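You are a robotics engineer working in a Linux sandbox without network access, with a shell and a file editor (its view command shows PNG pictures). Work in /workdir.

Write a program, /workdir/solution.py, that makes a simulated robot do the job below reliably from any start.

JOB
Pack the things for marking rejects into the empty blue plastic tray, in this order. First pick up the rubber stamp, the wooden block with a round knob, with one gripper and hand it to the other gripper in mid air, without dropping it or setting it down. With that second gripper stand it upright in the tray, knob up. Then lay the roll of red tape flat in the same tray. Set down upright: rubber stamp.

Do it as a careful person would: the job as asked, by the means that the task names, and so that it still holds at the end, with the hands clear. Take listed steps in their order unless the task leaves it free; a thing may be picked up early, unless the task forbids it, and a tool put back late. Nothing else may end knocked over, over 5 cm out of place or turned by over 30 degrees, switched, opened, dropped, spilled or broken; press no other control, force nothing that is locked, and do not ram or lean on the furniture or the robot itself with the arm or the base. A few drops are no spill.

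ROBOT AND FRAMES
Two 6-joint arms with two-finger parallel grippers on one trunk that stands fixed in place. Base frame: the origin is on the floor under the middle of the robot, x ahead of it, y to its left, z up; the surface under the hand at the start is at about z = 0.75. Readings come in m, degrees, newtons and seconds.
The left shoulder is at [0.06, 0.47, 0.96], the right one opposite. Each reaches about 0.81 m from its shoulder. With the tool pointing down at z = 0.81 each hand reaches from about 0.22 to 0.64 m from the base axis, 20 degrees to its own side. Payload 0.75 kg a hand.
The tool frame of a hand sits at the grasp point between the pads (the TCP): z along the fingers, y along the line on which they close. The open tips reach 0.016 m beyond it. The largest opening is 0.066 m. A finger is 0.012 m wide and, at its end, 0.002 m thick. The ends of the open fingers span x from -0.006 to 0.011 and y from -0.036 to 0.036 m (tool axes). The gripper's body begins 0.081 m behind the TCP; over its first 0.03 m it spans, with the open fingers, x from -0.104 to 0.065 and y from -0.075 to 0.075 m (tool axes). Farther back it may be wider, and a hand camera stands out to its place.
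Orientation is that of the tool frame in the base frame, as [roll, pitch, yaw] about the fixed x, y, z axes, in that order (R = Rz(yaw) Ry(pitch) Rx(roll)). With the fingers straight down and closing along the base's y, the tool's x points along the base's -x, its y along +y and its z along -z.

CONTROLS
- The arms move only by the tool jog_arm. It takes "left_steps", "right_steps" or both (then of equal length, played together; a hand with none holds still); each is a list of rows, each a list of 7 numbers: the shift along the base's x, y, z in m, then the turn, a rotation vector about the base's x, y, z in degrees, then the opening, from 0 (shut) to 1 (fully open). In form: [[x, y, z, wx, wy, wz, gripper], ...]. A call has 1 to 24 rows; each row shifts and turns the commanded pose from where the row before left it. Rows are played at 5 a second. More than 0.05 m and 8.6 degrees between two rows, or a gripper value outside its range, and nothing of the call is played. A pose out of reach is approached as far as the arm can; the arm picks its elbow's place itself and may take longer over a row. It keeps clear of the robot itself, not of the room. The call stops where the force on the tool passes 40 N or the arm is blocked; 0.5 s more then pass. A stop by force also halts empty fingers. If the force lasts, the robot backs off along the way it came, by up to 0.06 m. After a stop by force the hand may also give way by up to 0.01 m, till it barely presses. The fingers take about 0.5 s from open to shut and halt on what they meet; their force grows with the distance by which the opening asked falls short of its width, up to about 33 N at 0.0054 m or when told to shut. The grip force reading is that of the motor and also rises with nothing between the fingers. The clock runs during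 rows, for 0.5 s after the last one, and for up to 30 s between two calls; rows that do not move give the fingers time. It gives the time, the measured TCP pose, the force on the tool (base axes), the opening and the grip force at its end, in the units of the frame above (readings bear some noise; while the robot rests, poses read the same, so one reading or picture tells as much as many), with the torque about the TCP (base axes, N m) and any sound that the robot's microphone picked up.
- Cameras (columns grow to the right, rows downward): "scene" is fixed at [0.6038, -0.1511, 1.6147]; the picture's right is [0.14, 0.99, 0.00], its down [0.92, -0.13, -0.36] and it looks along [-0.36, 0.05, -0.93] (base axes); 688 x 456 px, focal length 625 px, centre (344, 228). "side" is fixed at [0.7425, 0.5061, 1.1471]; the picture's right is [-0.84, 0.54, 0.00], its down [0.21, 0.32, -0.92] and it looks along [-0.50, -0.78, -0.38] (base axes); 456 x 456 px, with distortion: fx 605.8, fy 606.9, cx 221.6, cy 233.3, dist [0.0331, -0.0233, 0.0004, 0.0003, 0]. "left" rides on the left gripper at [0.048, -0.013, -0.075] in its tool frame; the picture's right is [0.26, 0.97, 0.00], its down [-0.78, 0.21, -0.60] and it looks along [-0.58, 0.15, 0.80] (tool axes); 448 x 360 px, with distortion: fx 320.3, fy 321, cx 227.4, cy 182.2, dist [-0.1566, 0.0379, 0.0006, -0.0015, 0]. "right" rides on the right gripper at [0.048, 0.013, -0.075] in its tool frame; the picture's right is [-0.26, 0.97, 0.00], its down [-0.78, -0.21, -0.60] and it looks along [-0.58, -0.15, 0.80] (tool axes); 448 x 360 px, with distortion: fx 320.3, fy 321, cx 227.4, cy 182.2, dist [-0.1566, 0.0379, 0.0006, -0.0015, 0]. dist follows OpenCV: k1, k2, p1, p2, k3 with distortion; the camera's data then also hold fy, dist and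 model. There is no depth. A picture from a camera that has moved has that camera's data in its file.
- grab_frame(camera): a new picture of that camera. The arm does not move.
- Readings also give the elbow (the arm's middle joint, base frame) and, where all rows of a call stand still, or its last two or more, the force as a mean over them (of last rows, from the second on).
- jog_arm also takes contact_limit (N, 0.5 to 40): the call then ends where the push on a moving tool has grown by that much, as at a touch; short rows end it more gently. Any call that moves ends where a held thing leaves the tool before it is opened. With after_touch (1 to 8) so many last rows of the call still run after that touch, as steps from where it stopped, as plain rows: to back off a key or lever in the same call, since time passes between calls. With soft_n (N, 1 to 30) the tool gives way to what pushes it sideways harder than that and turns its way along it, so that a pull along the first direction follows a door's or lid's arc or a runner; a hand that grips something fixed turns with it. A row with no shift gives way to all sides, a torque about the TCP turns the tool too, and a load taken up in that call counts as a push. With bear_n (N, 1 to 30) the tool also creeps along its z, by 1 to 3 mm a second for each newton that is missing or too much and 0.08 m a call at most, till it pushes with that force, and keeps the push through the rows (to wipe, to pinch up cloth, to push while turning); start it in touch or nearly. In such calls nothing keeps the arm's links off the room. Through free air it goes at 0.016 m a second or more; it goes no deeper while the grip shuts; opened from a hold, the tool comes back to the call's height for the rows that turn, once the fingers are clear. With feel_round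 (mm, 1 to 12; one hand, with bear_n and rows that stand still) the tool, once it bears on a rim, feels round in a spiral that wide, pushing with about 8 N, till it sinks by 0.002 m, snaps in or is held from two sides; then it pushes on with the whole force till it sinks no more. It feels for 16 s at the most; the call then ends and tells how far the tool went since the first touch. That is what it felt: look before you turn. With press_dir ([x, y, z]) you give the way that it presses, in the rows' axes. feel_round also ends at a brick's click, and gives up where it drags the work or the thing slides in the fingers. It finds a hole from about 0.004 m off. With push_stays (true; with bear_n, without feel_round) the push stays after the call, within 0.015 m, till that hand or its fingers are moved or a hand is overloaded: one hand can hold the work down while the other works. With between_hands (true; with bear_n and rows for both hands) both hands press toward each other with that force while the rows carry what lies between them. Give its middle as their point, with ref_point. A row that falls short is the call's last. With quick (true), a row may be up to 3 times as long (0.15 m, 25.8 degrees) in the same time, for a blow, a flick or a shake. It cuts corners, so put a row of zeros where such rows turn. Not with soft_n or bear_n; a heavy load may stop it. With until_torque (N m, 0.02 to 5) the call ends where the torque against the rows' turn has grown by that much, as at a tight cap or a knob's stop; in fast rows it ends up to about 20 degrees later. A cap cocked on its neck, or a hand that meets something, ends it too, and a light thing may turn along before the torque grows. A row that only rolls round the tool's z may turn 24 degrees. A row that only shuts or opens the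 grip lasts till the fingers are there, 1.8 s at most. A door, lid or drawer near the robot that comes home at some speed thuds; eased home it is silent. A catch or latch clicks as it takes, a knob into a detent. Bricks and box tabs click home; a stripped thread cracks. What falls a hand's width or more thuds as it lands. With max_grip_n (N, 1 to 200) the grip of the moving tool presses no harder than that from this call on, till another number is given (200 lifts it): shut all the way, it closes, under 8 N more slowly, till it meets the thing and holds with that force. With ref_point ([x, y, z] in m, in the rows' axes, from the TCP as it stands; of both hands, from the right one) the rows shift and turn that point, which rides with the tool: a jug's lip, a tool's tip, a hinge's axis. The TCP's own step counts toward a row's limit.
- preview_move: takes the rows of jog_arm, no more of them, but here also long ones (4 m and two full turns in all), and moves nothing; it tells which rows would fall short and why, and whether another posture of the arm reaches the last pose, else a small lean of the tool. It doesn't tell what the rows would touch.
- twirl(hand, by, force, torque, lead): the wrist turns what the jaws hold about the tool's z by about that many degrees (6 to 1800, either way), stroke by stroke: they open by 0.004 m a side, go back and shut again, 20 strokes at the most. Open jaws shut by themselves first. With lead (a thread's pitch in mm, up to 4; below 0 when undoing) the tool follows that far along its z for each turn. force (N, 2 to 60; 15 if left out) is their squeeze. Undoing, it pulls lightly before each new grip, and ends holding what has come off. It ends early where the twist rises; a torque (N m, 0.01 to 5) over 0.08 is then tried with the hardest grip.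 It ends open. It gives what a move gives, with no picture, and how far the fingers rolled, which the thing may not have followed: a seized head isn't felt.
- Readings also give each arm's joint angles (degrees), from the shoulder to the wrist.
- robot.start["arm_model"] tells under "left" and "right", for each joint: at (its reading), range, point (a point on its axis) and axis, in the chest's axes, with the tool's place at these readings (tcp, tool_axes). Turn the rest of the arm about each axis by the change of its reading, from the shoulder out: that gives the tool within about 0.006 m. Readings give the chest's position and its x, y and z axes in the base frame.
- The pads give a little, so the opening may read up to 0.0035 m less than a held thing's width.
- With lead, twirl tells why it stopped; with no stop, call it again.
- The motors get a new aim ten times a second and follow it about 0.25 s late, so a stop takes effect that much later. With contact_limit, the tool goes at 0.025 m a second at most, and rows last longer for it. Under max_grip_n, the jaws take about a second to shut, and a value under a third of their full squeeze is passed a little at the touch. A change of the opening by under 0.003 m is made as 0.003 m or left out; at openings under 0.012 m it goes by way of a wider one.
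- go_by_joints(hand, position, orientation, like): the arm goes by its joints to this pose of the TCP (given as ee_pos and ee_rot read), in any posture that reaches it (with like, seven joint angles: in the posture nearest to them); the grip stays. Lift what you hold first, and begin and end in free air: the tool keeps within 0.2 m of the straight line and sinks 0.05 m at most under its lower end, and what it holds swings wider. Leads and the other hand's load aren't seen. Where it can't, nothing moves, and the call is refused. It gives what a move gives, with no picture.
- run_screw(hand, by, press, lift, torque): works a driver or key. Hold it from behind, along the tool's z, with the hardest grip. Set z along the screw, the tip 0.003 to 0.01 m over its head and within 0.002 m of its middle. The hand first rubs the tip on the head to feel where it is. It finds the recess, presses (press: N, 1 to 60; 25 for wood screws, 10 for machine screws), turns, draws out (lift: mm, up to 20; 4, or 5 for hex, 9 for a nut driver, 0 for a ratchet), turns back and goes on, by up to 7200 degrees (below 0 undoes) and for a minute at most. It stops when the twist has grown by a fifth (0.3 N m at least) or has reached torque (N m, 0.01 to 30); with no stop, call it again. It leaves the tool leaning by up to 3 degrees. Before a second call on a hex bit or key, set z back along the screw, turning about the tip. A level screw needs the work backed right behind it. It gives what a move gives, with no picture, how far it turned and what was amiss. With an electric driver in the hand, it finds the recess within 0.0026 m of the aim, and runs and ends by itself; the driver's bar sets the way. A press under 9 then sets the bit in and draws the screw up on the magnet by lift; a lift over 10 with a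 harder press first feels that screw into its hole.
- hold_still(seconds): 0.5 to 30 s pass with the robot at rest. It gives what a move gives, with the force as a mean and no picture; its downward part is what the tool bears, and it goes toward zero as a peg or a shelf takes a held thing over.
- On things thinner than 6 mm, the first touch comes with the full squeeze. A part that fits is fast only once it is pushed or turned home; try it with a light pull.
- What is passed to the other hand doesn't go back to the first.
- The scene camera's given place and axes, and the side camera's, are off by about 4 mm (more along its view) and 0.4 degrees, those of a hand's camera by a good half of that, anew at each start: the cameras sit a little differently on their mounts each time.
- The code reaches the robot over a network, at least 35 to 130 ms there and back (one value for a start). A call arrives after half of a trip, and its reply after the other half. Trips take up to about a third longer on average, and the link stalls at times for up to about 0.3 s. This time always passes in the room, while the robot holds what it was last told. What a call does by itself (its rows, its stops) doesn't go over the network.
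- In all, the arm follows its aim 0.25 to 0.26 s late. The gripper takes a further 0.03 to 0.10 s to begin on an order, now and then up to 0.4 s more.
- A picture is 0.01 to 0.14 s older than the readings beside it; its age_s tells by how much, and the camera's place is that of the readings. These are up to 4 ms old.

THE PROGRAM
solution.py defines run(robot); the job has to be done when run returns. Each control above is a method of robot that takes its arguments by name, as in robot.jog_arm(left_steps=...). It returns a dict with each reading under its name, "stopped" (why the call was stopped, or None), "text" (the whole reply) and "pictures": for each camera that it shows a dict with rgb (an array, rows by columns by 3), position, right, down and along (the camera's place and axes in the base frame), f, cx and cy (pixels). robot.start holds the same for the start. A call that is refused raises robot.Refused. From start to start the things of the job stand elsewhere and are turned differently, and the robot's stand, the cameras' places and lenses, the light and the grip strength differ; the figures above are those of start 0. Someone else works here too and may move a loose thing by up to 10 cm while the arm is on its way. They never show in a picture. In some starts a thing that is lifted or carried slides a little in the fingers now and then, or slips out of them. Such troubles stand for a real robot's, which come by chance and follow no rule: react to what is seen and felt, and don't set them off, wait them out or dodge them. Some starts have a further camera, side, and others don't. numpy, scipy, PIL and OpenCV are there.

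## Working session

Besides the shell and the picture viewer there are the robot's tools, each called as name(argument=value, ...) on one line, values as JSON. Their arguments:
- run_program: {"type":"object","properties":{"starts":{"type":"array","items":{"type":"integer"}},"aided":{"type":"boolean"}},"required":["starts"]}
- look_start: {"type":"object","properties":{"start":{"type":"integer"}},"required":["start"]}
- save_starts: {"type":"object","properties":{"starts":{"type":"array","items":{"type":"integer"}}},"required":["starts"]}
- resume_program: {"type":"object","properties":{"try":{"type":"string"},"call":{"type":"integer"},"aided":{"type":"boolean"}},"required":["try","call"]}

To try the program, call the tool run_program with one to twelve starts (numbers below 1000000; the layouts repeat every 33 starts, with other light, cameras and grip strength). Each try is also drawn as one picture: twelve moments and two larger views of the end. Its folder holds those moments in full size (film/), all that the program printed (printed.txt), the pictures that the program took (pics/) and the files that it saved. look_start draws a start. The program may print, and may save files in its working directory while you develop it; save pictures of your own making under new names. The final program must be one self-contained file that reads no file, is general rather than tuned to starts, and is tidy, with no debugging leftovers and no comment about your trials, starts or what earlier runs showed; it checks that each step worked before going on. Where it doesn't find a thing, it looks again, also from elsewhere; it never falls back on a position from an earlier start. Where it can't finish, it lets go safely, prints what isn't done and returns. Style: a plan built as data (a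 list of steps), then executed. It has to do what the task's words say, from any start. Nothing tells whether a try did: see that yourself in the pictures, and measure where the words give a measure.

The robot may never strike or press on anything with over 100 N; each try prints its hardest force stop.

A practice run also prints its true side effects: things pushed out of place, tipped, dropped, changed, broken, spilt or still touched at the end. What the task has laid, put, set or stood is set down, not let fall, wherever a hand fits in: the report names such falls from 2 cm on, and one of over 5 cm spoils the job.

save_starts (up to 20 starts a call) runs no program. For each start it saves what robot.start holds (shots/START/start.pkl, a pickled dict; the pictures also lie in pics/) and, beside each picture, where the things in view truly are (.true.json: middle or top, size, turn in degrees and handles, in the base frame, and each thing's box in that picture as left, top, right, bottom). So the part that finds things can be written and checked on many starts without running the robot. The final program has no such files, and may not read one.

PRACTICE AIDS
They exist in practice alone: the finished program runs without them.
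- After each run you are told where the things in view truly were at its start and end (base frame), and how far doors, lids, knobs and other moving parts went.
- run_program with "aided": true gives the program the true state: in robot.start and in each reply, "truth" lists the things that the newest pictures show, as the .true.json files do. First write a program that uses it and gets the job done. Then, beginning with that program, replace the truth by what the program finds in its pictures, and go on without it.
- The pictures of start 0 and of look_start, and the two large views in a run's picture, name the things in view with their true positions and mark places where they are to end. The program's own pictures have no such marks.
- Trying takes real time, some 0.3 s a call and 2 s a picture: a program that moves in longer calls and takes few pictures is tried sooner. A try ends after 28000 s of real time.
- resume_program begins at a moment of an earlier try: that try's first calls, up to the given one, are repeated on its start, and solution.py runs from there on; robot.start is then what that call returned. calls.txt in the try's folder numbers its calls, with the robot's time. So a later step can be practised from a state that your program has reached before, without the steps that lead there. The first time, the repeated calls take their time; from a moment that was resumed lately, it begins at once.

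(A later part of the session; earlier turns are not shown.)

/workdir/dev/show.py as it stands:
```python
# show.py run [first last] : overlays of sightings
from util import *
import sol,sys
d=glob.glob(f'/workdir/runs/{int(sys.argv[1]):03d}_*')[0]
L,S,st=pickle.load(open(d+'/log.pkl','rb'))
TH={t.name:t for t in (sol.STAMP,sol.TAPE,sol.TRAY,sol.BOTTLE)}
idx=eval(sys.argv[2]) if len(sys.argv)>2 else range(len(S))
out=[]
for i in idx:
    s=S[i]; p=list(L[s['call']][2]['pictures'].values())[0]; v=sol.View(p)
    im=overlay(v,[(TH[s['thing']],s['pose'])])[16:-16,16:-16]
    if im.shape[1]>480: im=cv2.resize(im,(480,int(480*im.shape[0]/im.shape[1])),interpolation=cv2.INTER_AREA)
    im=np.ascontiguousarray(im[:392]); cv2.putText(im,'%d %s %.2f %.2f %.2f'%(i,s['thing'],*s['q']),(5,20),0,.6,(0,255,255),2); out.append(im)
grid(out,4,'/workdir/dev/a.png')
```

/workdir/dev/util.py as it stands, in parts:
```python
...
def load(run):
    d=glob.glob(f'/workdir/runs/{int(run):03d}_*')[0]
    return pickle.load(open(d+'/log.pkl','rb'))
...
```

run_program(starts=[0,3,5,6,7,8,9,10,11,12,13,14], aided=true)

```text
start 0: the program ran to its end; ended at 230 s after 158 calls; force stops 0; side effects: none; picture: runs/008_start0/film.png
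truly, at the start (base frame, m): rubber stamp middle [0.509, -0.181, 0.789], turned -101.0 degrees; finished goods tray middle [0.517, 0.007, 0.765], turned -135.0 degrees; insulating tape middle [0.381, -0.23, 0.759], turned -47.0 degrees; flux cleaner spray trigger middle [0.594, -0.226, 0.93], turned to -0.0 degrees (shut 0.0, open 20.0); ink pad middle [0.452, -0.325, 0.758], turned -135.0 degrees; flux cleaner spray middle [0.573, -0.247, 0.862], turned -135.0 degrees; scouring sponge middle [0.29, -0.191, 0.766]; lot card middle [0.375, -0.078, 0.75], turned -135.0 degrees; soldering station plug middle [0.424, 0.043, 0.668], turned -135.0 degrees; battery tester switch middle [0.602, 0.135, 0.789], turned to -24.0 degrees (shut -24.0, open 24.0)
truly, at the end (base frame, m): rubber stamp middle [0.563, -0.012, 0.791], turned 148.0 degrees; finished goods tray middle [0.517, 0.007, 0.765], turned -135.0 degrees; insulating tape middle [0.491, 0.024, 0.762], turned -1.0 degrees; scouring sponge middle [0.29, -0.191, 0.766]; ink pad middle [0.452, -0.325, 0.758], turned -135.0 degrees; flux cleaner spray trigger middle [0.594, -0.226, 0.93], turned to -0.0 degrees (shut 0.0, open 20.0); flux cleaner spray middle [0.573, -0.247, 0.862], turned -135.0 degrees; lot card middle [0.375, -0.078, 0.75], turned -135.0 degrees; battery tester switch middle [0.602, 0.135, 0.789], turned to -24.0 degrees (shut -24.0, open 24.0)
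truly, parts that move: flux cleaner spray trigger turns from 0 (shut) to 20 (open) degrees: -0 at the start, -0 to -0 on the way, -0 at the end; battery tester switch turns from -24 (shut) to 24 (open) degrees: -24 at the start, -24 to -24 on the way, -24 at the end; battery tester spring contact slides from 0 (shut) to 6 (open) mm: -0 at the start, -0 to -0 on the way, -0 at the end
#0 find the things on the bench
#10 pick up the stamp with the right hand
#11 cost 0.5
#30 hand the stamp to the left hand
#31 cost 0.2
#36   setback: the stamp has shifted in the right hand
#38 hand the stamp to the left hand
#39 cost 0.1
#44   setback: the stamp has shifted in the right hand
#46 hand the stamp to the left hand
#47 cost 0.3
#71 stand the stamp in the tray
#73 cost 0.2
#92 touch True [2.2 0.8 4.8]
#103 spot [-48. -18.] miss [1. 2.] drift [-5. -9. -0.]
#103 pick up the tape
#104 cost 0.4
#123 lay the tape in the tray
#125 cost 0.3
#146 touch True [ 1.3  0.1 -5.1]
#157 spot [36.  6.] miss [ 4. -5.] drift [-9. -3.  0.]
#157 check the tray with the hands clear
#158 Done: the stamp stands in the tray and the tape lies beside it.
real 529 s cpu 75 s

start 3: the program ran to its end; ended at 198 s after 118 calls; force stops 0; side effects: none; picture: runs/008_start3/film.png
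truly, at the start (base frame, m): rubber stamp middle [0.583, -0.152, 0.789], turned 37.0 degrees; finished goods tray middle [0.517, 0.007, 0.765], turned -135.0 degrees; insulating tape middle [0.409, -0.185, 0.759], turned -66.0 degrees; scouring sponge middle [0.29, -0.191, 0.766]; flux cleaner spray trigger middle [0.594, -0.226, 0.93], turned to -0.0 degrees (shut 0.0, open 20.0); flux cleaner spray middle [0.573, -0.247, 0.862], turned -135.0 degrees; ink pad middle [0.452, -0.325, 0.758], turned -135.0 degrees; lot card middle [0.375, -0.078, 0.75], turned -135.0 degrees; battery tester switch middle [0.602, 0.135, 0.789], turned to -24.0 degrees (shut -24.0, open 24.0); soldering station plug middle [0.424, 0.043, 0.668], turned -135.0 degrees; battery tester plug middle [0.695, -0.115, 0.764], turned -135.0 degrees; battery tester cord middle [0.668, 0.047, 0.758]; battery tester middle [0.675, 0.193, 0.773], turned -120.0 degrees; battery tester spring contact middle [0.695, 0.18, 0.79], slid to -0.0 (shut 0.0, open 0.006)
truly, at the end (base frame, m): rubber stamp middle [0.329, -0.131, 0.789], turned 86.0 degrees; finished goods tray middle [0.517, 0.007, 0.765], turned -135.0 degrees; insulating tape middle [0.409, -0.185, 0.759], turned -66.0 degrees; scouring sponge middle [0.29, -0.191, 0.766]; ink pad middle [0.452, -0.325, 0.758], turned -135.0 degrees; flux cleaner spray trigger middle [0.594, -0.226, 0.93], turned to -0.0 degrees (shut 0.0, open 20.0); flux cleaner spray middle [0.573, -0.247, 0.862], turned -135.0 degrees; lot card middle [0.375, -0.078, 0.75], turned -135.0 degrees; battery tester switch middle [0.602, 0.135, 0.789], turned to -24.0 degrees (shut -24.0, open 24.0)
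truly, parts that move: flux cleaner spray trigger turns from 0 (shut) to 20 (open) degrees: -0 at the start, -0 to -0 on the way, -0 at the end; battery tester switch turns from -24 (shut) to 24 (open) degrees: -24 at the start, -24 to -24 on the way, -24 at the end; battery tester spring contact slides from 0 (shut) to 6 (open) mm: -0 at the start, -0 to -0 on the way, -0 at the end
#0 find the things on the bench
#9 pick up the stamp with the right hand
#10 cost 0.9
#27 hand the stamp to the left hand
#28 cost 0.0
#47 stand the stamp in the tray
#49 cost 0.2
#51   setback: the stamp has shifted in the left hand
#53 stand the stamp in the tray
#55 cost 2.5
#58   setback: the stamp has shifted in the left hand
#60 stand the stamp in the tray
#62 cost 0.2
#71   setback: the stamp is not seen in the left hand
#73 stand the stamp in the tray
#75 cost 0.5
#77   setback: the stamp has shifted in the left hand
#79 stand the stamp in the tray
#81 cost 0.2
#89   setback: the stamp is not seen in the left hand
#106 touch True [-0.7 -1.9 -2.1]
#118 Not done: stand the stamp in the tray; pick up the tape; lay the tape in the tray; check the tray with the hands clear
real 466 s cpu 79 s

start 5: the program ran to its end; ended at 218 s after 146 calls; force stops 0; side effects: none; picture: runs/008_start5/film.png
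truly, at the start (base frame, m): rubber stamp middle [0.519, -0.199, 0.789], turned 81.0 degrees; finished goods tray middle [0.479, 0.014, 0.765], turned -138.0 degrees; insulating tape middle [0.424, -0.156, 0.759], turned -135.0 degrees; flux cleaner spray trigger middle [0.594, -0.226, 0.93], turned to -0.0 degrees (shut 0.0, open 20.0); scouring sponge middle [0.29, -0.191, 0.766]; flux cleaner spray middle [0.573, -0.247, 0.862], turned -135.0 degrees; lot card middle [0.375, -0.078, 0.75], turned -135.0 degrees; ink pad middle [0.452, -0.325, 0.758], turned -135.0 degrees; battery tester switch middle [0.602, 0.135, 0.789], turned to -24.0 degrees (shut -24.0, open 24.0); battery tester plug middle [0.695, -0.116, 0.764], turned -135.0 degrees
truly, at the end (base frame, m): rubber stamp middle [0.516, -0.017, 0.791], turned -35.0 degrees; finished goods tray middle [0.479, 0.013, 0.765], turned -138.0 degrees; insulating tape middle [0.45, 0.033, 0.762], turned -129.0 degrees; scouring sponge middle [0.29, -0.191, 0.766]; ink pad middle [0.452, -0.325, 0.758], turned -135.0 degrees; flux cleaner spray trigger middle [0.594, -0.226, 0.93], turned to -0.0 degrees (shut 0.0, open 20.0); flux cleaner spray middle [0.573, -0.247, 0.862], turned -135.0 degrees; battery tester switch middle [0.602, 0.135, 0.789], turned to -24.0 degrees (shut -24.0, open 24.0); lot card middle [0.375, -0.078, 0.75], turned -135.0 degrees
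truly, parts that move: flux cleaner spray trigger turns from 0 (shut) to 20 (open) degrees: -0 at the start, -0 to -0 on the way, -0 at the end; battery tester switch turns from -24 (shut) to 24 (open) degrees: -24 at the start, -24 to -24 on the way, -24 at the end; battery tester spring contact slides from 0 (shut) to 6 (open) mm: -0 at the start, -0 to -0 on the way, -0 at the end
#0 find the things on the bench
#9 pick up the stamp with the right hand
#10 cost 0.6
#29 hand the stamp to the left hand
#30 cost 0.1
#54 stand the stamp in the tray
#56 cost 0.3
#77 touch True [-0.4  1.9  0.6]
#89 spot [-48.  -6.] miss [-0.  1.] drift [-1.  1. -0.]
#89 pick up the tape
#90 cost 0.4
#110 lay the tape in the tray
#112 cost 0.2
#133 touch True [0.6 1.  0.2]
#145 spot [36.  6.] miss [-1. -1.] drift [-6.  1. -0.]
#145 check the tray with the hands clear
#146 Done: the stamp stands in the tray and the tape lies beside it.
real 430 s cpu 65 s

start 6: the program ran to its end; ended at 255 s after 170 calls; force stops 0; side effects: none; picture: runs/008_start6/film.png
truly, at the start (base frame, m): rubber stamp middle [0.584, -0.184, 0.789], turned 38.0 degrees; finished goods tray middle [0.482, -0.028, 0.765], turned -135.0 degrees; insulating tape middle [0.467, -0.239, 0.759], turned -163.0 degrees; flux cleaner spray trigger middle [0.559, -0.261, 0.93], turned to -0.0 degrees (shut 0.0, open 20.0); flux cleaner spray middle [0.537, -0.283, 0.862], turned -135.0 degrees; ink pad middle [0.417, -0.36, 0.758], turned -135.0 degrees; scouring sponge middle [0.255, -0.226, 0.766]; lot card middle [0.339, -0.113, 0.75], turned -135.0 degrees; battery tester switch middle [0.567, 0.099, 0.789], turned to -24.0 degrees (shut -24.0, open 24.0); soldering station plug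 middle [0.388, 0.008, 0.668], turned -135.0 degrees; battery tester plug middle [0.66, -0.151, 0.764], turned -135.0 degrees
truly, at the end (base frame, m): rubber stamp middle [0.531, -0.049, 0.791], turned 145.0 degrees; finished goods tray middle [0.482, -0.029, 0.765], turned -135.0 degrees; insulating tape middle [0.454, -0.008, 0.762], turned -99.0 degrees; flux cleaner spray trigger middle [0.559, -0.261, 0.93], turned to -0.0 degrees (shut 0.0, open 20.0); scouring sponge middle [0.255, -0.226, 0.766]; ink pad middle [0.417, -0.36, 0.758], turned -135.0 degrees; flux cleaner spray middle [0.537, -0.283, 0.862], turned -135.0 degrees; lot card middle [0.339, -0.113, 0.75], turned -135.0 degrees; battery tester switch middle [0.567, 0.099, 0.789], turned to -24.0 degrees (shut -24.0, open 24.0)
truly, parts that move: flux cleaner spray trigger turns from 0 (shut) to 20 (open) degrees: -0 at the start, -0 to -0 on the way, -0 at the end; battery tester switch turns from -24 (shut) to 24 (open) degrees: -24 at the start, -24 to -24 on the way, -24 at the end; battery tester spring contact slides from 0 (shut) to 6 (open) mm: -0 at the start, -0 to -0 on the way, -0 at the end
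#0 find the things on the bench
#9 pick up the stamp with the right hand
#10 cost 0.9
#27 hand the stamp to the left hand
#28 cost 0.0
#54 stand the stamp in the tray
#56 cost 0.1
#76 touch True [ 0.7 -3.  18.7]
#76   setback: the stamp did not come down right
#83 stand the stamp in the tray
#85 cost 0.2
#103 touch True [-1.  -0.1  3. ]
#114 spot [-48. -18.] miss [ 2. -1.] drift [-3. -2.  0.]
#114 pick up the tape
#115 cost 0.6
#135 lay the tape in the tray
#137 cost 0.1
#159 touch True [-0.1 -0.7 -1.2]
#169 spot [36.  6.] miss [ 1. -0.] drift [-6.  1. -0.]
#169 check the tray with the hands clear
#170 Done: the stamp stands in the tray and the tape lies beside it.
real 505 s cpu 81 s

start 7: the program ran to its end; ended at 229 s after 150 calls; force stops 0; side effects: none; picture: runs/008_start7/film.png
truly, at the start (base frame, m): rubber stamp middle [0.594, -0.134, 0.789], turned -143.0 degrees; finished goods tray middle [0.517, 0.007, 0.765], turned -135.0 degrees; insulating tape middle [0.402, -0.175, 0.759], turned -70.0 degrees; scouring sponge middle [0.29, -0.191, 0.766]; flux cleaner spray trigger middle [0.594, -0.226, 0.93], turned to -0.0 degrees (shut 0.0, open 20.0); lot card middle [0.375, -0.078, 0.75], turned -135.0 degrees; flux cleaner spray middle [0.573, -0.247, 0.862], turned -135.0 degrees; ink pad middle [0.452, -0.325, 0.758], turned -135.0 degrees; battery tester switch middle [0.602, 0.135, 0.789], turned to -24.0 degrees (shut -24.0, open 24.0); soldering station plug middle [0.424, 0.043, 0.668], turned -135.0 degrees; battery tester cord middle [0.668, 0.047, 0.758]; battery tester middle [0.675, 0.193, 0.773], turned -120.0 degrees; battery tester spring contact middle [0.695, 0.18, 0.79], slid to -0.0 (shut 0.0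, open 0.006); battery tester plug middle [0.695, -0.116, 0.764], turned -135.0 degrees; yellow torch cover middle [0.794, 0.04, 0.81], turned 133.0 degrees; yellow torch cover middle [0.79, 0.034, 0.799], turned 133.0 degrees
truly, at the end (base frame, m): rubber stamp middle [0.565, -0.014, 0.791], turned -28.0 degrees; finished goods tray middle [0.517, 0.007, 0.765], turned -135.0 degrees; insulating tape middle [0.486, 0.027, 0.762], turned -45.0 degrees; scouring sponge middle [0.29, -0.191, 0.766]; ink pad middle [0.452, -0.325, 0.758], turned -135.0 degrees; flux cleaner spray trigger middle [0.594, -0.226, 0.93], turned to -0.0 degrees (shut 0.0, open 20.0); flux cleaner spray middle [0.573, -0.247, 0.862], turned -135.0 degrees; lot card middle [0.375, -0.078, 0.75], turned -135.0 degrees; battery tester switch middle [0.602, 0.135, 0.789], turned to -24.0 degrees (shut -24.0, open 24.0)
truly, parts that move: flux cleaner spray trigger turns from 0 (shut) to 20 (open) degrees: -0 at the start, -0 to -0 on the way, -0 at the end; battery tester switch turns from -24 (shut) to 24 (open) degrees: -24 at the start, -24 to -24 on the way, -24 at the end; battery tester spring contact slides from 0 (shut) to 6 (open) mm: -0 at the start, -0 to -0 on the way, -0 at the end
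#0 find the things on the bench
#10 pick up the stamp with the right hand
#11 cost 0.6
#31 hand the stamp to the left hand
#32 cost 0.0
#60 stand the stamp in the tray
#62 cost 0.3
#83 touch True [-0.   1.3  6. ]
#95 spot [-48. -18.] miss [1. 1.] drift [0. 5. 0.]
#95 pick up the tape
#96 cost 0.4
#116 lay the tape in the tray
#118 cost 0.3
#138 touch True [ 1.5 -0.4  4. ]
#149 spot [36.  6.] miss [-2. -2.] drift [-2. 10. -0.]
#149 check the tray with the hands clear
#150 Done: the stamp stands in the tray and the tape lies beside it.
real 510 s cpu 65 s

start 8: the program ran to its end; ended at 251 s after 175 calls; force stops 0; side effects: none; picture: runs/008_start8/film.png
truly, at the start (base frame, m): rubber stamp middle [0.566, -0.164, 0.789], turned 105.0 degrees; finished goods tray middle [0.46, 0.002, 0.765], turned -130.0 degrees; insulating tape middle [0.424, -0.146, 0.759], turned 117.0 degrees; flux cleaner spray trigger middle [0.559, -0.261, 0.93], turned to -0.0 degrees (shut 0.0, open 20.0); flux cleaner spray middle [0.537, -0.283, 0.862], turned -135.0 degrees; lot card middle [0.339, -0.113, 0.75], turned -135.0 degrees; battery tester switch middle [0.567, 0.099, 0.789], turned to -24.0 degrees (shut -24.0, open 24.0); ink pad middle [0.417, -0.36, 0.758], turned -135.0 degrees; scouring sponge middle [0.255, -0.226, 0.766]; battery tester cord middle [0.633, 0.011, 0.757]; battery tester middle [0.64, 0.158, 0.773], turned -120.0 degrees; battery tester spring contact middle [0.66, 0.145, 0.79], slid to -0.0 (shut 0.0, open 0.006); battery tester plug middle [0.66, -0.151, 0.764], turned -135.0 degrees; yellow torch cover middle [0.759, 0.005, 0.81], turned 133.0 degrees; yellow torch cover middle [0.755, -0.001, 0.799], turned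 133.0 degrees; yellow torch cover middle [0.751, -0.008, 0.789], turned 133.0 degrees
truly, at the end (base frame, m): rubber stamp middle [0.51, -0.012, 0.791], turned -20.0 degrees; finished goods tray middle [0.46, 0.002, 0.765], turned -131.0 degrees; insulating tape middle [0.429, 0.025, 0.762], turned 124.0 degrees; flux cleaner spray trigger middle [0.559, -0.261, 0.93], turned to -0.0 degrees (shut 0.0, open 20.0); scouring sponge middle [0.255, -0.226, 0.766]; ink pad middle [0.417, -0.36, 0.758], turned -135.0 degrees; flux cleaner spray middle [0.537, -0.283, 0.862], turned -135.0 degrees; lot card middle [0.339, -0.113, 0.75], turned -135.0 degrees; battery tester switch middle [0.567, 0.099, 0.789], turned to -24.0 degrees (shut -24.0, open 24.0)
truly, parts that move: flux cleaner spray trigger turns from 0 (shut) to 20 (open) degrees: -0 at the start, -0 to -0 on the way, -0 at the end; battery tester switch turns from -24 (shut) to 24 (open) degrees: -24 at the start, -24 to -24 on the way, -24 at the end; battery tester spring contact slides from 0 (shut) to 6 (open) mm: -0 at the start, -0 to -0 on the way, -0 at the end
#0 find the things on the bench
#10 pick up the stamp with the right hand
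#11 cost 0.4
#32 hand the stamp to the left hand
#33 cost 0.1
#57 stand the stamp in the tray
#59 cost 0.2
#80 touch True [0.4 1.6 1. ]
#95 spot [-48. -18.] miss [2. 2.] drift [ 0. -1.  0.]
#95 pick up the tape
#96 cost 0.2
#117 lay the tape in the tray
#119 cost 0.0
#132 touch True [ 1.8  2.  17.2]
#132   setback: the tape did not come down right
#140 lay the tape in the tray
#142 cost 0.0
#161 touch True [0.2 2.6 1.1]
#174 spot [36.  6.] miss [0. 3.] drift [ 3. -1. -0.]
#174 check the tray with the hands clear
#175 Done: the stamp stands in the tray and the tape lies beside it.
real 553 s cpu 77 s

start 9: the program ran to its end; ended at 204 s after 149 calls; force stops 0; side effects: none; picture: runs/008_start9/film.png
truly, at the start (base frame, m): rubber stamp middle [0.515, -0.247, 0.789], turned -150.0 degrees; finished goods tray middle [0.502, -0.04, 0.765], turned 32.0 degrees; insulating tape middle [0.45, -0.196, 0.759], turned 165.0 degrees; scouring sponge middle [0.29, -0.262, 0.766]; flux cleaner spray trigger middle [0.594, -0.296, 0.93], turned to -0.0 degrees (shut 0.0, open 20.0); lot card middle [0.375, -0.148, 0.75], turned -135.0 degrees; flux cleaner spray middle [0.573, -0.318, 0.862], turned -135.0 degrees; ink pad middle [0.452, -0.396, 0.758], turned -135.0 degrees; soldering station plug middle [0.424, -0.028, 0.668], turned -135.0 degrees; battery tester plug middle [0.695, -0.186, 0.764], turned -135.0 degrees; battery tester switch middle [0.602, 0.064, 0.789], turned to -24.0 degrees (shut -24.0, open 24.0)
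truly, at the end (base frame, m): rubber stamp middle [0.533, -0.078, 0.791], turned -50.0 degrees; finished goods tray middle [0.502, -0.04, 0.765], turned 32.0 degrees; insulating tape middle [0.479, -0.012, 0.762], turned 164.0 degrees; scouring sponge middle [0.29, -0.262, 0.766]; flux cleaner spray trigger middle [0.594, -0.296, 0.93], turned to -0.0 degrees (shut 0.0, open 20.0); ink pad middle [0.452, -0.396, 0.758], turned -135.0 degrees; flux cleaner spray middle [0.573, -0.318, 0.862], turned -135.0 degrees; lot card middle [0.375, -0.148, 0.75], turned -135.0 degrees
truly, parts that move: flux cleaner spray trigger turns from 0 (shut) to 20 (open) degrees: -0 at the start, -0 to -0 on the way, -0 at the end; battery tester switch turns from -24 (shut) to 24 (open) degrees: -24 at the start, -24 to -24 on the way, -24 at the end; battery tester spring contact slides from 0 (shut) to 6 (open) mm: -0 at the start, -0 to -0 on the way, -0 at the end
#0 find the things on the bench
#10 pick up the stamp with the right hand
#11 cost 0.6
#28 hand the stamp to the left hand
#29 cost 0.0
#52 stand the stamp in the tray
#54 cost 0.3
#73 touch True [ 0.2 -1.4 -0.1]
#86 spot [-48.  -6.] miss [-0. -1.] drift [-7. -1.  0.]
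#86 pick up the tape
#87 cost 0.2
#108 lay the tape in the tray
#110 cost 0.2
#136 touch True [-0.3  0.4  1.1]
#148 spot [36.  6.] miss [0. 1.] drift [1. 5. 0.]
#148 check the tray with the hands clear
#149 Done: the stamp stands in the tray and the tape lies beside it.
real 503 s cpu 62 s

start 10: the program ran to its end; ended at 262 s after 177 calls; force stops 0; side effects: none; picture: runs/008_start10/film.png
truly, at the start (base frame, m): rubber stamp middle [0.555, -0.111, 0.789], turned -25.0 degrees; finished goods tray middle [0.545, 0.068, 0.765], turned -133.0 degrees; insulating tape middle [0.428, -0.128, 0.759], turned -135.0 degrees; scouring sponge middle [0.325, -0.155, 0.766]; lot card middle [0.41, -0.042, 0.75], turned -135.0 degrees; flux cleaner spray trigger middle [0.63, -0.19, 0.93], turned to -0.0 degrees (shut 0.0, open 20.0); soldering station plug middle [0.459, 0.079, 0.668], turned -135.0 degrees; ink pad middle [0.488, -0.29, 0.758], turned -135.0 degrees; flux cleaner spray middle [0.608, -0.212, 0.862], turned -135.0 degrees; battery tester switch middle [0.637, 0.17, 0.789], turned to -24.0 degrees (shut -24.0, open 24.0); battery tester cord middle [0.704, 0.083, 0.759]
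truly, at the end (base frame, m): rubber stamp middle [0.591, 0.049, 0.791], turned 159.0 degrees; finished goods tray middle [0.545, 0.069, 0.765], turned -133.0 degrees; insulating tape middle [0.501, 0.087, 0.762], turned -114.0 degrees; scouring sponge middle [0.325, -0.155, 0.766]; ink pad middle [0.488, -0.29, 0.758], turned -135.0 degrees; flux cleaner spray trigger middle [0.63, -0.19, 0.93], turned to -0.0 degrees (shut 0.0, open 20.0); flux cleaner spray middle [0.608, -0.212, 0.862], turned -135.0 degrees; battery tester switch middle [0.637, 0.17, 0.789], turned to -24.0 degrees (shut -24.0, open 24.0)
truly, parts that move: flux cleaner spray trigger turns from 0 (shut) to 20 (open) degrees: -0 at the start, -0 to -0 on the way, -0 at the end; battery tester switch turns from -24 (shut) to 24 (open) degrees: -24 at the start, -24 to -24 on the way, -24 at the end; battery tester spring contact slides from 0 (shut) to 6 (open) mm: -0 at the start, -0 to -0 on the way, -0 at the end
#0 find the things on the bench
#10 pick up the stamp with the right hand
#11 cost 0.0
#29 hand the stamp to the left hand
#30 cost 0.0
#54 stand the stamp in the tray
#56 cost 1.4
#89 touch True [ 0.8 -2.  -3.1]
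#102 spot [-48. -18.] miss [-3. -1.] drift [ 2. -4.  0.]
#102 pick up the tape
#103 cost 2.0
#110   setback: the tape is not where it was
#119 pick up the tape
#120 cost 1.9
#139 lay the tape in the tray
#141 cost 1.5
#161 touch True [ 1.3 -1.4 -2.3]
#174 spot [48. 18.] miss [ 2. -2.] drift [ 9. -6. -0.]
#174 check the tray with the hands clear
#177 Done: the stamp stands in the tray and the tape lies beside it.
real 514 s cpu 87 s

start 11: the program ran to its end; ended at 242 s after 164 calls; force stops 0; side effects: none; picture: runs/008_start11/film.png
truly, at the start (base frame, m): rubber stamp middle [0.484, -0.208, 0.789], turned 177.0 degrees; finished goods tray middle [0.537, -0.004, 0.765], turned -46.0 degrees; insulating tape middle [0.436, -0.131, 0.759], turned -132.0 degrees; flux cleaner spray trigger middle [0.594, -0.226, 0.93], turned to -0.0 degrees (shut 0.0, open 20.0); flux cleaner spray middle [0.573, -0.247, 0.862], turned -135.0 degrees; ink pad middle [0.452, -0.325, 0.758], turned -135.0 degrees; scouring sponge middle [0.29, -0.191, 0.766]; lot card middle [0.375, -0.078, 0.75], turned -135.0 degrees; battery tester switch middle [0.602, 0.135, 0.789], turned to -24.0 degrees (shut -24.0, open 24.0); soldering station plug middle [0.424, 0.043, 0.668], turned -135.0 degrees; battery tester plug middle [0.695, -0.116, 0.764], turned -135.0 degrees; battery tester cord middle [0.668, 0.047, 0.758]; battery tester middle [0.675, 0.193, 0.773], turned -120.0 degrees; battery tester spring contact middle [0.695, 0.18, 0.79], slid to -0.0 (shut 0.0, open 0.006)
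truly, at the end (base frame, m): rubber stamp middle [0.57, 0.014, 0.791], turned -47.0 degrees; finished goods tray middle [0.537, -0.004, 0.765], turned -46.0 degrees; insulating tape middle [0.504, -0.023, 0.762], turned -143.0 degrees; scouring sponge middle [0.29, -0.191, 0.766]; ink pad middle [0.452, -0.325, 0.758], turned -135.0 degrees; flux cleaner spray trigger middle [0.594, -0.226, 0.93], turned to -0.0 degrees (shut 0.0, open 20.0); flux cleaner spray middle [0.573, -0.247, 0.862], turned -135.0 degrees; lot card middle [0.375, -0.078, 0.75], turned -135.0 degrees; battery tester switch middle [0.602, 0.135, 0.789], turned to -24.0 degrees (shut -24.0, open 24.0)
truly, parts that move: flux cleaner spray trigger turns from 0 (shut) to 20 (open) degrees: -0 at the start, -0 to -0 on the way, -0 at the end; battery tester switch turns from -24 (shut) to 24 (open) degrees: -24 at the start, -24 to -24 on the way, -24 at the end; battery tester spring contact slides from 0 (shut) to 6 (open) mm: -0 at the start, -0 to -0 on the way, -0 at the end
#0 find the things on the bench
#11 pick up the stamp with the right hand
#12 cost 0.0
#29 hand the stamp to the left hand
#30 cost 0.0
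#56 stand the stamp in the tray
#58 cost 0.3
#77 touch True [2.5 0.3 7.8]
#88 spot [36. -6.] miss [ 5. -6.] drift [  6. -17.  -0.]
#88 pick up the tape
#89 cost 0.2
#110 lay the tape in the tray
#112 cost 0.2
#126 touch True [ 0.2  0.3 15.2]
#126   setback: the tape did not come down right
#132 lay the tape in the tray
#134 cost 0.3
#153 touch True [-0.3  0.5 -1.3]
#163 spot [-36.   6.] miss [-1. -1.] drift [  8. -13.  -0.]
#163 check the tray with the hands clear
#164 Done: the stamp stands in the tray and the tape lies beside it.
real 552 s cpu 85 s

start 12: the program ran to its end; ended at 256 s after 168 calls; force stops 0; side effects: none; picture: runs/008_start12/film.png
truly, at the start (base frame, m): rubber stamp middle [0.566, -0.168, 0.789], turned -92.0 degrees; finished goods tray middle [0.476, 0.004, 0.765], turned 44.0 degrees; insulating tape middle [0.389, -0.191, 0.759], turned -135.0 degrees; flux cleaner spray trigger middle [0.559, -0.261, 0.93], turned to -0.0 degrees (shut 0.0, open 20.0); flux cleaner spray middle [0.537, -0.283, 0.862], turned -135.0 degrees; lot card middle [0.339, -0.113, 0.75], turned -135.0 degrees; scouring sponge middle [0.255, -0.226, 0.766]; battery tester switch middle [0.567, 0.1, 0.789], turned to -24.0 degrees (shut -24.0, open 24.0); ink pad middle [0.417, -0.36, 0.758], turned -135.0 degrees; soldering station plug middle [0.388, 0.008, 0.668], turned -135.0 degrees; battery tester cord middle [0.633, 0.012, 0.758]; battery tester middle [0.64, 0.158, 0.773], turned -120.0 degrees; battery tester spring contact middle [0.66, 0.145, 0.79], slid to -0.0 (shut 0.0, open 0.006); battery tester plug middle [0.66, -0.151, 0.764], turned -135.0 degrees
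truly, at the end (base frame, m): rubber stamp middle [0.51, -0.031, 0.791], turned 140.0 degrees; finished goods tray middle [0.476, 0.004, 0.765], turned 44.0 degrees; insulating tape middle [0.448, 0.024, 0.762], turned -130.0 degrees; flux cleaner spray trigger middle [0.559, -0.261, 0.93], turned to -0.0 degrees (shut 0.0, open 20.0); scouring sponge middle [0.255, -0.226, 0.766]; ink pad middle [0.417, -0.36, 0.758], turned -135.0 degrees; flux cleaner spray middle [0.537, -0.283, 0.862], turned -135.0 degrees; lot card middle [0.339, -0.113, 0.75], turned -135.0 degrees; battery tester switch middle [0.567, 0.1, 0.789], turned to -24.0 degrees (shut -24.0, open 24.0)
truly, parts that move: flux cleaner spray trigger turns from 0 (shut) to 20 (open) degrees: -0 at the start, -0 to -0 on the way, -0 at the end; battery tester switch turns from -24 (shut) to 24 (open) degrees: -24 at the start, -24 to -24 on the way, -24 at the end; battery tester spring contact slides from 0 (shut) to 6 (open) mm: -0 at the start, -0 to -0 on the way, -0 at the end
#0 find the things on the bench
#10 pick up the stamp with the right hand
#11 cost 0.6
#30 hand the stamp to the left hand
#31 cost 0.2
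#62 stand the stamp in the tray
#64 cost 0.3
#89 touch True [ 1.7 -3.5 -2.6]
#104 spot [-48.  -6.] miss [-0. -7.] drift [-16. -15.   0.]
#104 pick up the tape
#107 cost 0.3
#127 lay the tape in the tray
#132 cost 0.3
#151 touch True [ 0.5 -1.2 -2.9]
#165 spot [36.  6.] miss [ 0. -2.] drift [-9.  3.  0.]
#165 check the tray with the hands clear
#168 Done: the stamp stands in the tray and the tape lies beside it.
real 622 s cpu 95 s

start 13: the program ran to its end; ended at 208 s after 138 calls; force stops 0; side effects: none; picture: runs/008_start13/film.png
truly, at the start (base frame, m): rubber stamp middle [0.599, -0.197, 0.789], turned -32.0 degrees; finished goods tray middle [0.482, -0.028, 0.765], turned -135.0 degrees; insulating tape middle [0.484, -0.199, 0.759], turned -136.0 degrees; flux cleaner spray trigger middle [0.559, -0.261, 0.93], turned to -0.0 degrees (shut 0.0, open 20.0); flux cleaner spray middle [0.537, -0.283, 0.862], turned -135.0 degrees; ink pad middle [0.417, -0.36, 0.758], turned -135.0 degrees; scouring sponge middle [0.255, -0.226, 0.766]; lot card middle [0.339, -0.113, 0.75], turned -135.0 degrees; battery tester switch middle [0.567, 0.099, 0.789], turned to -24.0 degrees (shut -24.0, open 24.0); soldering station plug middle [0.388, 0.008, 0.668], turned -135.0 degrees; battery tester plug middle [0.66, -0.151, 0.764], turned -135.0 degrees; battery tester cord middle [0.633, 0.011, 0.758]
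truly, at the end (base frame, m): rubber stamp middle [0.532, -0.051, 0.791], turned 148.0 degrees; finished goods tray middle [0.482, -0.029, 0.765], turned -135.0 degrees; insulating tape middle [0.446, -0.018, 0.762], turned -84.0 degrees; flux cleaner spray trigger middle [0.559, -0.261, 0.93], turned to -0.0 degrees (shut 0.0, open 20.0); scouring sponge middle [0.255, -0.226, 0.766]; ink pad middle [0.417, -0.36, 0.758], turned -135.0 degrees; flux cleaner spray middle [0.537, -0.283, 0.862], turned -135.0 degrees; lot card middle [0.339, -0.113, 0.75], turned -135.0 degrees; battery tester switch middle [0.567, 0.099, 0.789], turned to -24.0 degrees (shut -24.0, open 24.0)
truly, parts that move: flux cleaner spray trigger turns from 0 (shut) to 20 (open) degrees: -0 at the start, -0 to -0 on the way, -0 at the end; battery tester switch turns from -24 (shut) to 24 (open) degrees: -24 at the start, -24 to -24 on the way, -24 at the end; battery tester spring contact slides from 0 (shut) to 6 (open) mm: -0 at the start, -0 to -0 on the way, -0 at the end
#0 find the things on the bench
#9 pick up the stamp with the right hand
#10 cost 0.3
#25 hand the stamp to the left hand
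#26 cost 0.1
#51 stand the stamp in the tray
#53 cost 0.1
#74 touch True [ 1.4 -2.8  1.6]
#83 spot [-48. -18.] miss [ 4. -1.] drift [17. 11.  0.]
#83 pick up the tape
#84 cost 0.5
#106 lay the tape in the tray
#108 cost 0.2
#128 touch True [-0.9 -2.5 14.2]
#137 spot [36.  6.] miss [ -6. -11.] drift [13.  1.  0.]
#137 check the tray with the hands clear
#138 Done: the stamp stands in the tray and the tape lies beside it.
real 507 s cpu 67 s

start 14: the program ran to its end; ended at 303 s after 177 calls; force stops 0; side effects: none; picture: runs/008_start14/film.png
truly, at the start (base frame, m): rubber stamp middle [0.598, -0.102, 0.789], turned 41.0 degrees; finished goods tray middle [0.529, 0.036, 0.765], turned 51.0 degrees; insulating tape middle [0.451, -0.14, 0.759], turned 3.0 degrees; flux cleaner spray trigger middle [0.594, -0.226, 0.93], turned to -0.0 degrees (shut 0.0, open 20.0); scouring sponge middle [0.29, -0.191, 0.766]; lot card middle [0.375, -0.078, 0.75], turned -135.0 degrees; flux cleaner spray middle [0.573, -0.247, 0.862], turned -135.0 degrees; battery tester switch middle [0.602, 0.135, 0.789], turned to -24.0 degrees (shut -24.0, open 24.0); ink pad middle [0.452, -0.325, 0.758], turned -135.0 degrees; soldering station plug middle [0.424, 0.043, 0.668], turned -135.0 degrees; battery tester cord middle [0.669, 0.047, 0.758]; battery tester middle [0.675, 0.193, 0.773], turned -120.0 degrees; battery tester spring contact middle [0.695, 0.18, 0.79], slid to -0.0 (shut 0.0, open 0.006); battery tester plug middle [0.695, -0.115, 0.764], turned -135.0 degrees; yellow torch cover middle [0.794, 0.04, 0.81], turned 133.0 degrees; yellow torch cover middle [0.79, 0.034, 0.799], turned 133.0 degrees
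truly, at the end (base frame, m): rubber stamp middle [0.568, 0.013, 0.791], turned 154.0 degrees; finished goods tray middle [0.529, 0.037, 0.765], turned 51.0 degrees; insulating tape middle [0.501, 0.037, 0.762], turned 30.0 degrees; lot card middle [0.375, -0.078, 0.75], turned -135.0 degrees; battery tester switch middle [0.602, 0.135, 0.789], turned to -24.0 degrees (shut -24.0, open 24.0); scouring sponge middle [0.29, -0.191, 0.766]; soldering station plug middle [0.424, 0.043, 0.668], turned -135.0 degrees; ink pad middle [0.452, -0.325, 0.758], turned -135.0 degrees; flux cleaner spray trigger middle [0.594, -0.226, 0.93], turned to -0.0 degrees (shut 0.0, open 20.0); flux cleaner spray middle [0.573, -0.247, 0.862], turned -135.0 degrees; battery tester cord middle [0.669, 0.047, 0.758]; battery tester middle [0.675, 0.193, 0.773], turned -120.0 degrees; battery tester spring contact middle [0.695, 0.18, 0.79], slid to -0.0 (shut 0.0, open 0.006)
truly, parts that move: flux cleaner spray trigger turns from 0 (shut) to 20 (open) degrees: -0 at the start, -0 to -0 on the way, -0 at the end; battery tester switch turns from -24 (shut) to 24 (open) degrees: -24 at the start, -24 to -24 on the way, -24 at the end; battery tester spring contact slides from 0 (shut) to 6 (open) mm: -0 at the start, -0 to -0 on the way, -0 at the end
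#0 find the things on the bench
#12 pick up the stamp with the right hand
#13 cost 0.4
#27 hand the stamp to the left hand
#28 cost 0.0
#46 stand the stamp in the tray
#48 cost 0.6
#69 touch True [-1.2  0.6  3.8]
#84 spot [-48.  -6.] miss [-3.  1.] drift [ 1.  8. -0.]
#84 pick up the tape
#85 cost 1.0
#103 lay the tape in the tray
#111 cost 0.8
#130 touch True [ 2.4 -0.5  1. ]
#160 spot [36. 18.] miss [-1. -1.] drift [-5.  9. -0.]
#160 check the tray with the hands clear
#177 Done: the stamp stands in the tray and the tape lies beside it.
real 680 s cpu 111 s
```

```bash
cd /workdir; sed -n '/>> hand the/,$p' runs/008_start3/trace.txt | cut -c1-165 | grep -v 'scene tray' | grep -v ' n1 d' | head -90
```

```text
>> hand the stamp to the left hand
  SEE 13 right stamp @[ 578 -138  813] d[ 0.4 -0.2 -0.1] w[-0.4 -0.6 -0.1] c0.64 e0.75 s0.64 ([0.586, -0.148, 0.853], 37.0, 1, [0.814, 0.893])
>> cost 0.0
   #29 r n6 d[-46   8  38] w[0 0 0] g0.00 -> [ 534.7 -125.6  917.7] F[14 14 -7] op28.2 
   #30 r n12 d[-66 -23 -39] w[-7 27 47] g0.00 -> [ 464.2 -148.9  885.1] F[ 8  7 -6] op28.2 
   #31 r n9 d[-104  -11    0] w[ 20 -16  32] g0.00 -> [ 362.8 -158.8  893.6] F[10  9 -8] op28.2 
  SEE 14 right stamp @[ 361 -158  833] d[ 0.  -1.  -0.5] w[-1.4  1.  -0. ] c0.63 e0.74 s0.64 ([0.369, -0.151, 0.88], 119.0, 4, [0.839, 0.921])
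   #33 l n3 d[0 0 0] w[0 0 0] g0.85 -> [ 299.7  271.8 1064.1] F[ 2 -2  1] op55.9 
   #34 l n17 d[  22 -355 -142] w[-18 -16 -19] g0.85 -> [319.9 -77.1 918.4] F[-7 16  1] op55.9 
  SEE 15 left stamp @[ 369 -144  836] d[ 7.5 13.9  2.9] w[ 3.9 -0.5 -1.3] c0.79 e0.90 s0.90 ([0.368, -0.152, 0.88], 119.0, 4, [0.839, 0.922])
   #36 l n6 d[ 20 -16 -18] w[ 3 -1 -1] g0.85 -> [337.2 -96.3 901. ] F[-9 18 -1] op55.9 
  SEE 16 left stamp @[ 369 -145  836] d[-0.2 -0.1  0.3] w[ 0.2  0.3 -0.1] c0.79 e0.92 s0.90 ([0.368, -0.152, 0.881], 119.0, 4, [0.839, 0.922])
   #39 l n5 d[  9 -15 -23] w[0 0 0] g0.85 -> [ 348.8 -106.9  877.4] F[-10  20   0] op55.9 
  SEE 17 left stamp @[ 369 -145  836] d[-0.2 -0.7  0.1] w[ 0.4  0.2 -0.1] c0.77 e0.90 s0.90 ([0.368, -0.152, 0.881], 119.0, 4, [0.84, 0.922])
   #41 l n5 d[  7 -15 -20] w[0 0 0] g0.85 -> [ 356.5 -121.2  856.7] F[-10  21   2] op55.9 
  SEE 18 left stamp @[ 369 -146  837] d[ 0.2 -0.5  0.5] w[ 0.3  0.1 -0. ] c0.68 e0.72 s0.88 ([0.368, -0.152, 0.881], 119.0, 4, [0.84, 0.922])
   #43 l n3 d[0 0 0] w[0 0 0] g0.00 -> [ 355.1 -122.2  857.2] F[-12  20   1] op29.0 
   #44 r n3 d[0 0 0] w[0 0 0] g0.67 -> [ 362.7 -159.8  895.5] F[ 9  4 -5] op44.2 
   #45 r n2 d[ -5 -15  13] w[0 0 0] g0.67 -> [ 359.2 -173.3  907.8] F[10  8 -8] op44.2 
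   #46 r n8 d[-11 -37  32] w[0 0 0] g0.67 -> [ 348.5 -209.6  942.8] F[11  8 -6] op44.2 
   #47 r n12 d[ -68 -120  127] w[-33  25 -38] g0.67 -> [ 280.3 -329.4 1072. ] F[ 1  0 -8] op44.2 
>> stand the stamp in the tray
  SEE 20 left stamp @[ 372 -144  836] d[ 3.7  2.4 -0.2] w[ 1.7 -1.2  0.2] c0.69 e0.74 s0.98 ([0.371, -0.152, 0.881], 119.0, 5, [0.839, 0.922])
>> cost 0.2
   #50 l n14 d[175 115 -12] w[-6 -2 30] g0.00 -> [529.4  -8.7 843.5] F[-15  17   3] op29.0 
  SEE 21 left stamp @[566 -27 842] d[10.9 -5.5 15.8] w[-22.1 -41.9   2.3] c0.51 e0.47 s0.89 ([0.555, -0.024, 0.868], 150.0, 2, [0.829, 0.908])
>>   setback: the stamp has shifted in the left hand
>> stand the stamp in the tray
  SEE 23 left stamp @[560 -23 849] d[-6.7  4.2  6.8] w[ -6.9 -10.9  -0.8] c0.64 e0.50 s0.83 ([0.556, -0.024, 0.869], 150.0, 2, [0.829, 0.908])
>> cost 2.5
   #56 l n6 d[-35  33   4] w[13 18 -8] g0.00 -> [495.2  25.  846.1] F[-16  17   0] op29.0 
   #57 l n6 d[-35  31   5] w[13 18 -8] g0.00 -> [462.3  56.1 855.9] F[-24  23   0] op29.0 
  SEE 24 left stamp @[471  48 821] d[-12.6  10.1 -15.2] w[39.8 42.  -3.8] c0.85 e0.85 s0.96 ([0.486, 0.027, 0.854], 130.0, 43, [0.803, 0.904])
>>   setback: the stamp has shifted in the left hand
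>> stand the stamp in the tray
  SEE 26 left stamp @[470  49 823] d[-1.   1.2  1.7] w[2.3 1.5 0.8] c0.86 e0.90 s0.96 ([0.486, 0.027, 0.854], 130.0, 43, [0.803, 0.904])
>> cost 0.2
   #64 l n6 d[ 34 -30 -10] w[-13 -18   8] g0.00 -> [496.4  28.1 832.3] F[ 21 -21   1] op29.0 
   #66 l n6 d[ 35 -33  -1] w[-14 -18   7] g0.00 -> [534.2  -8.9 856.7] F[ 8 -8  1] op29.0 
  SEE 27 left stamp @[562 -23 841] d[ 1.1 -0.5 -0. ] w[-0.  -0.7  0.2] c0.52 e0.63 s0.98 ([0.559, -0.024, 0.883], 149.0, 3, [0.842, 0.923])
  SEE 28 scene stamp @[557 -33 841] d[-5.6 -9.7  0.2] w[-0.5  0.4  0.4] c0.93 e0.81 s0.93 ([0.559, -0.024, 0.883], 149.0, 3, [0.843, 0.924])
  SEE 30 left stamp @[575 -20 837] d[12.7 -6.   7.3] w[-11.6 -28.3   1. ] c0.51 e0.34 s0.95 ([0.56, -0.015, 0.871], 149.0, 2, [0.831, 0.911])
>>   setback: the stamp is not seen in the left hand
>> stand the stamp in the tray
  SEE 32 left stamp @[568 -17 844] d[ 6.7 -3.1 14.7] w[-18.7 -35.9   0.3] c0.49 e0.44 s0.83 ([0.56, -0.014, 0.871], 149.0, 2, [0.831, 0.911])
>> cost 0.5
   #76 l n10 d[-65  65   8] w[ 24  33 -16] g0.00 -> [470.1  65.2 868.7] F[-22  19  -2] op29.0 
  SEE 33 left stamp @[478  58 837] d[-12.3  11.5  -5.4] w[28.5 30.3  0.3] c0.87 e0.91 s0.97 ([0.495, 0.036, 0.87], 131.0, 39, [0.819, 0.92])
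>>   setback: the stamp has shifted in the left hand
>> stand the stamp in the tray
  SEE 35 left stamp @[479  57 837] d[ 0.4 -0.1 -0.3] w[-0.4 -0.2 -0. ] c0.87 e0.90 s0.97 ([0.495, 0.037, 0.87], 131.0, 39, [0.819, 0.921])
>> cost 0.2
   #84 l n10 d[ 60 -72 -27] w[-23 -33  16] g0.00 -> [535.   -6.9 857.4] F[ 6 -5  4] op29.0 
  SEE 36 left stamp @[562 -20 842] d[-0.5 -0.   0.1] w[ 0.4  0.9 -0.6] c0.52 e0.60 s0.98 ([0.56, -0.021, 0.884], 150.0, 3, [0.843, 0.924])
  SEE 37 scene stamp @[557 -30 842] d[ -4.6 -10.5   0.1] w[-0.4 -0.   0.3] c0.92 e0.80 s0.93 ([0.56, -0.022, 0.884], 150.0, 3, [0.843, 0.924])
  SEE 39 left stamp @[552 -16 831] d[-7.8 -3.1  0.4] w[-0.6  3.3 -7. ] c0.55 e0.30 s0.93 ([0.56, -0.014, 0.872], 150.0, 3, [0.831, 0.912])
>>   setback: the stamp is not seen in the left hand
   #92 l n10 d[-101  -49   58] w[  0   0 -32] g0.00 -> [434.7 -44.9 877.7] F[ 14 -16  -6] op29.0 
   #93 l n2 d[-1 -3 25] w[-2 -2  0] g0.00 -> [432.5 -48.6 900.5] F[ 8 -9 -7] op29.0 
   #94 l n9 d[-100  -48  -59] w[  0   0 -32] g0.00 -> [333.2 -95.5 866.5] F[-11  16   3] op29.0 
   #95 l n2 d[ -1  -1 -25] w[2 0 0] g0.00 -> [330.4 -95.5 841.4] F[-8 15  4] op29.0 
   #96 l n6 d[  2  -1 -35] w[0 0 1] g0.00 -> [332.6 -97.4 806.6] F[-8 12  5] op29.0 
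   #97 l n5 d[  0   1 -20] w[0 0 0] g0.00 -> [332.  -98.5 787.5] F[-4 10  5] op29.0 
   #98 l n2 d[ 0  0 -3] w[0 0 0] g0.00 -> [332.1 -98.7 785.8] F[-3  5  5] op29.0 
   #99 l n2 d[ 0  0 -3] w[0 0 0] g0.00 -> [331.9 -98.7 782.5] F[-5  7  5] op29.0 
   #100 l n2 d[ 0  0 -3] w[0 0 0] g0.00 -> [331.9 -98.5 779.3] F[-3  6  5] op29.0 
   #101 l n2 d[ 0  0 -3] w[0 0 0] g0.00 -> [331.5 -98.  775.8] F[-4  7  5] op29.0 
   #102 l n2 d[ 0  0 -3] w[0 0 0] g0.00 -> [331.1 -97.1 771.2] F[-8 14  7] op29.0 
   #103 l n2 d[ 0  0 -3] w[0 0 0] g0.00 -> [330.9 -97.4 768.9] F[-8 14  6] op29.0 
   #104 l n2 d[ 0  0 -3] w[0 0 0] g0.00 -> [330.7 -97.2 765.9] F[-8 12  7] op29.0 
   #105 l n2 d[ 0  0 -3] w[0 0 0] g0.00 -> [331.  -97.5 764.4] F[-10  14   9] op29.0 
   #106 l n2 d[ 0  0 -3] w[0 0 0] g0.00 -> [331.6 -98.5 764.1] F[-9 15 10] op29.0 
>> touch True [-0.7 -1.9 -2.1]
   #107 l n3 d[0 0 0] w[0 0 0] g0.67 -> [331.  -99.5 765. ] F[-2  2  0] op43.9 
   #113 l n2 d[-2  1 18] w[0 0 0] g0.67 -> [ 334.4 -103.7  789.9] F[ 10 -15 -10] op43.9 
   #115 l n8 d[ 0  0 50] w[0 0 0] g0.67 -> [330.2 -99.1 832.2] F[ 3 -5 -8] op43.9 
   #116 l n5 d[ 5 41 44] w[0 0 0] g0.67 -> [337.9 -63.5 882.8] F[ 11 -16  -5] op43.9 
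   #117 l n17 d[-38 334 167] w[28 10 54] g0.67 -> [ 301.6  267.3 1066.4] F[ 1 -1 -8] op43.9 
>> Not done: stand the stamp in the tray; pick up the tape; lay the tape in the tray; check the tray with the hands clear
```

```bash
cd /workdir/dev; sed -i 's#^d=glob.glob.*#d=glob.glob(f"/workdir/runs/{sys.argv[1]}")[0]#' show.py; sed -i "s#    d=glob.glob(f'/workdir/runs/{int(run):03d}_\*')\[0\]#    d=glob.glob(f'/workdir/runs/{run}')[0]#" util.py; python show.py '008_start3' '[14,20,21,23,27,30,33,39]'
```

```text
(no output)
```

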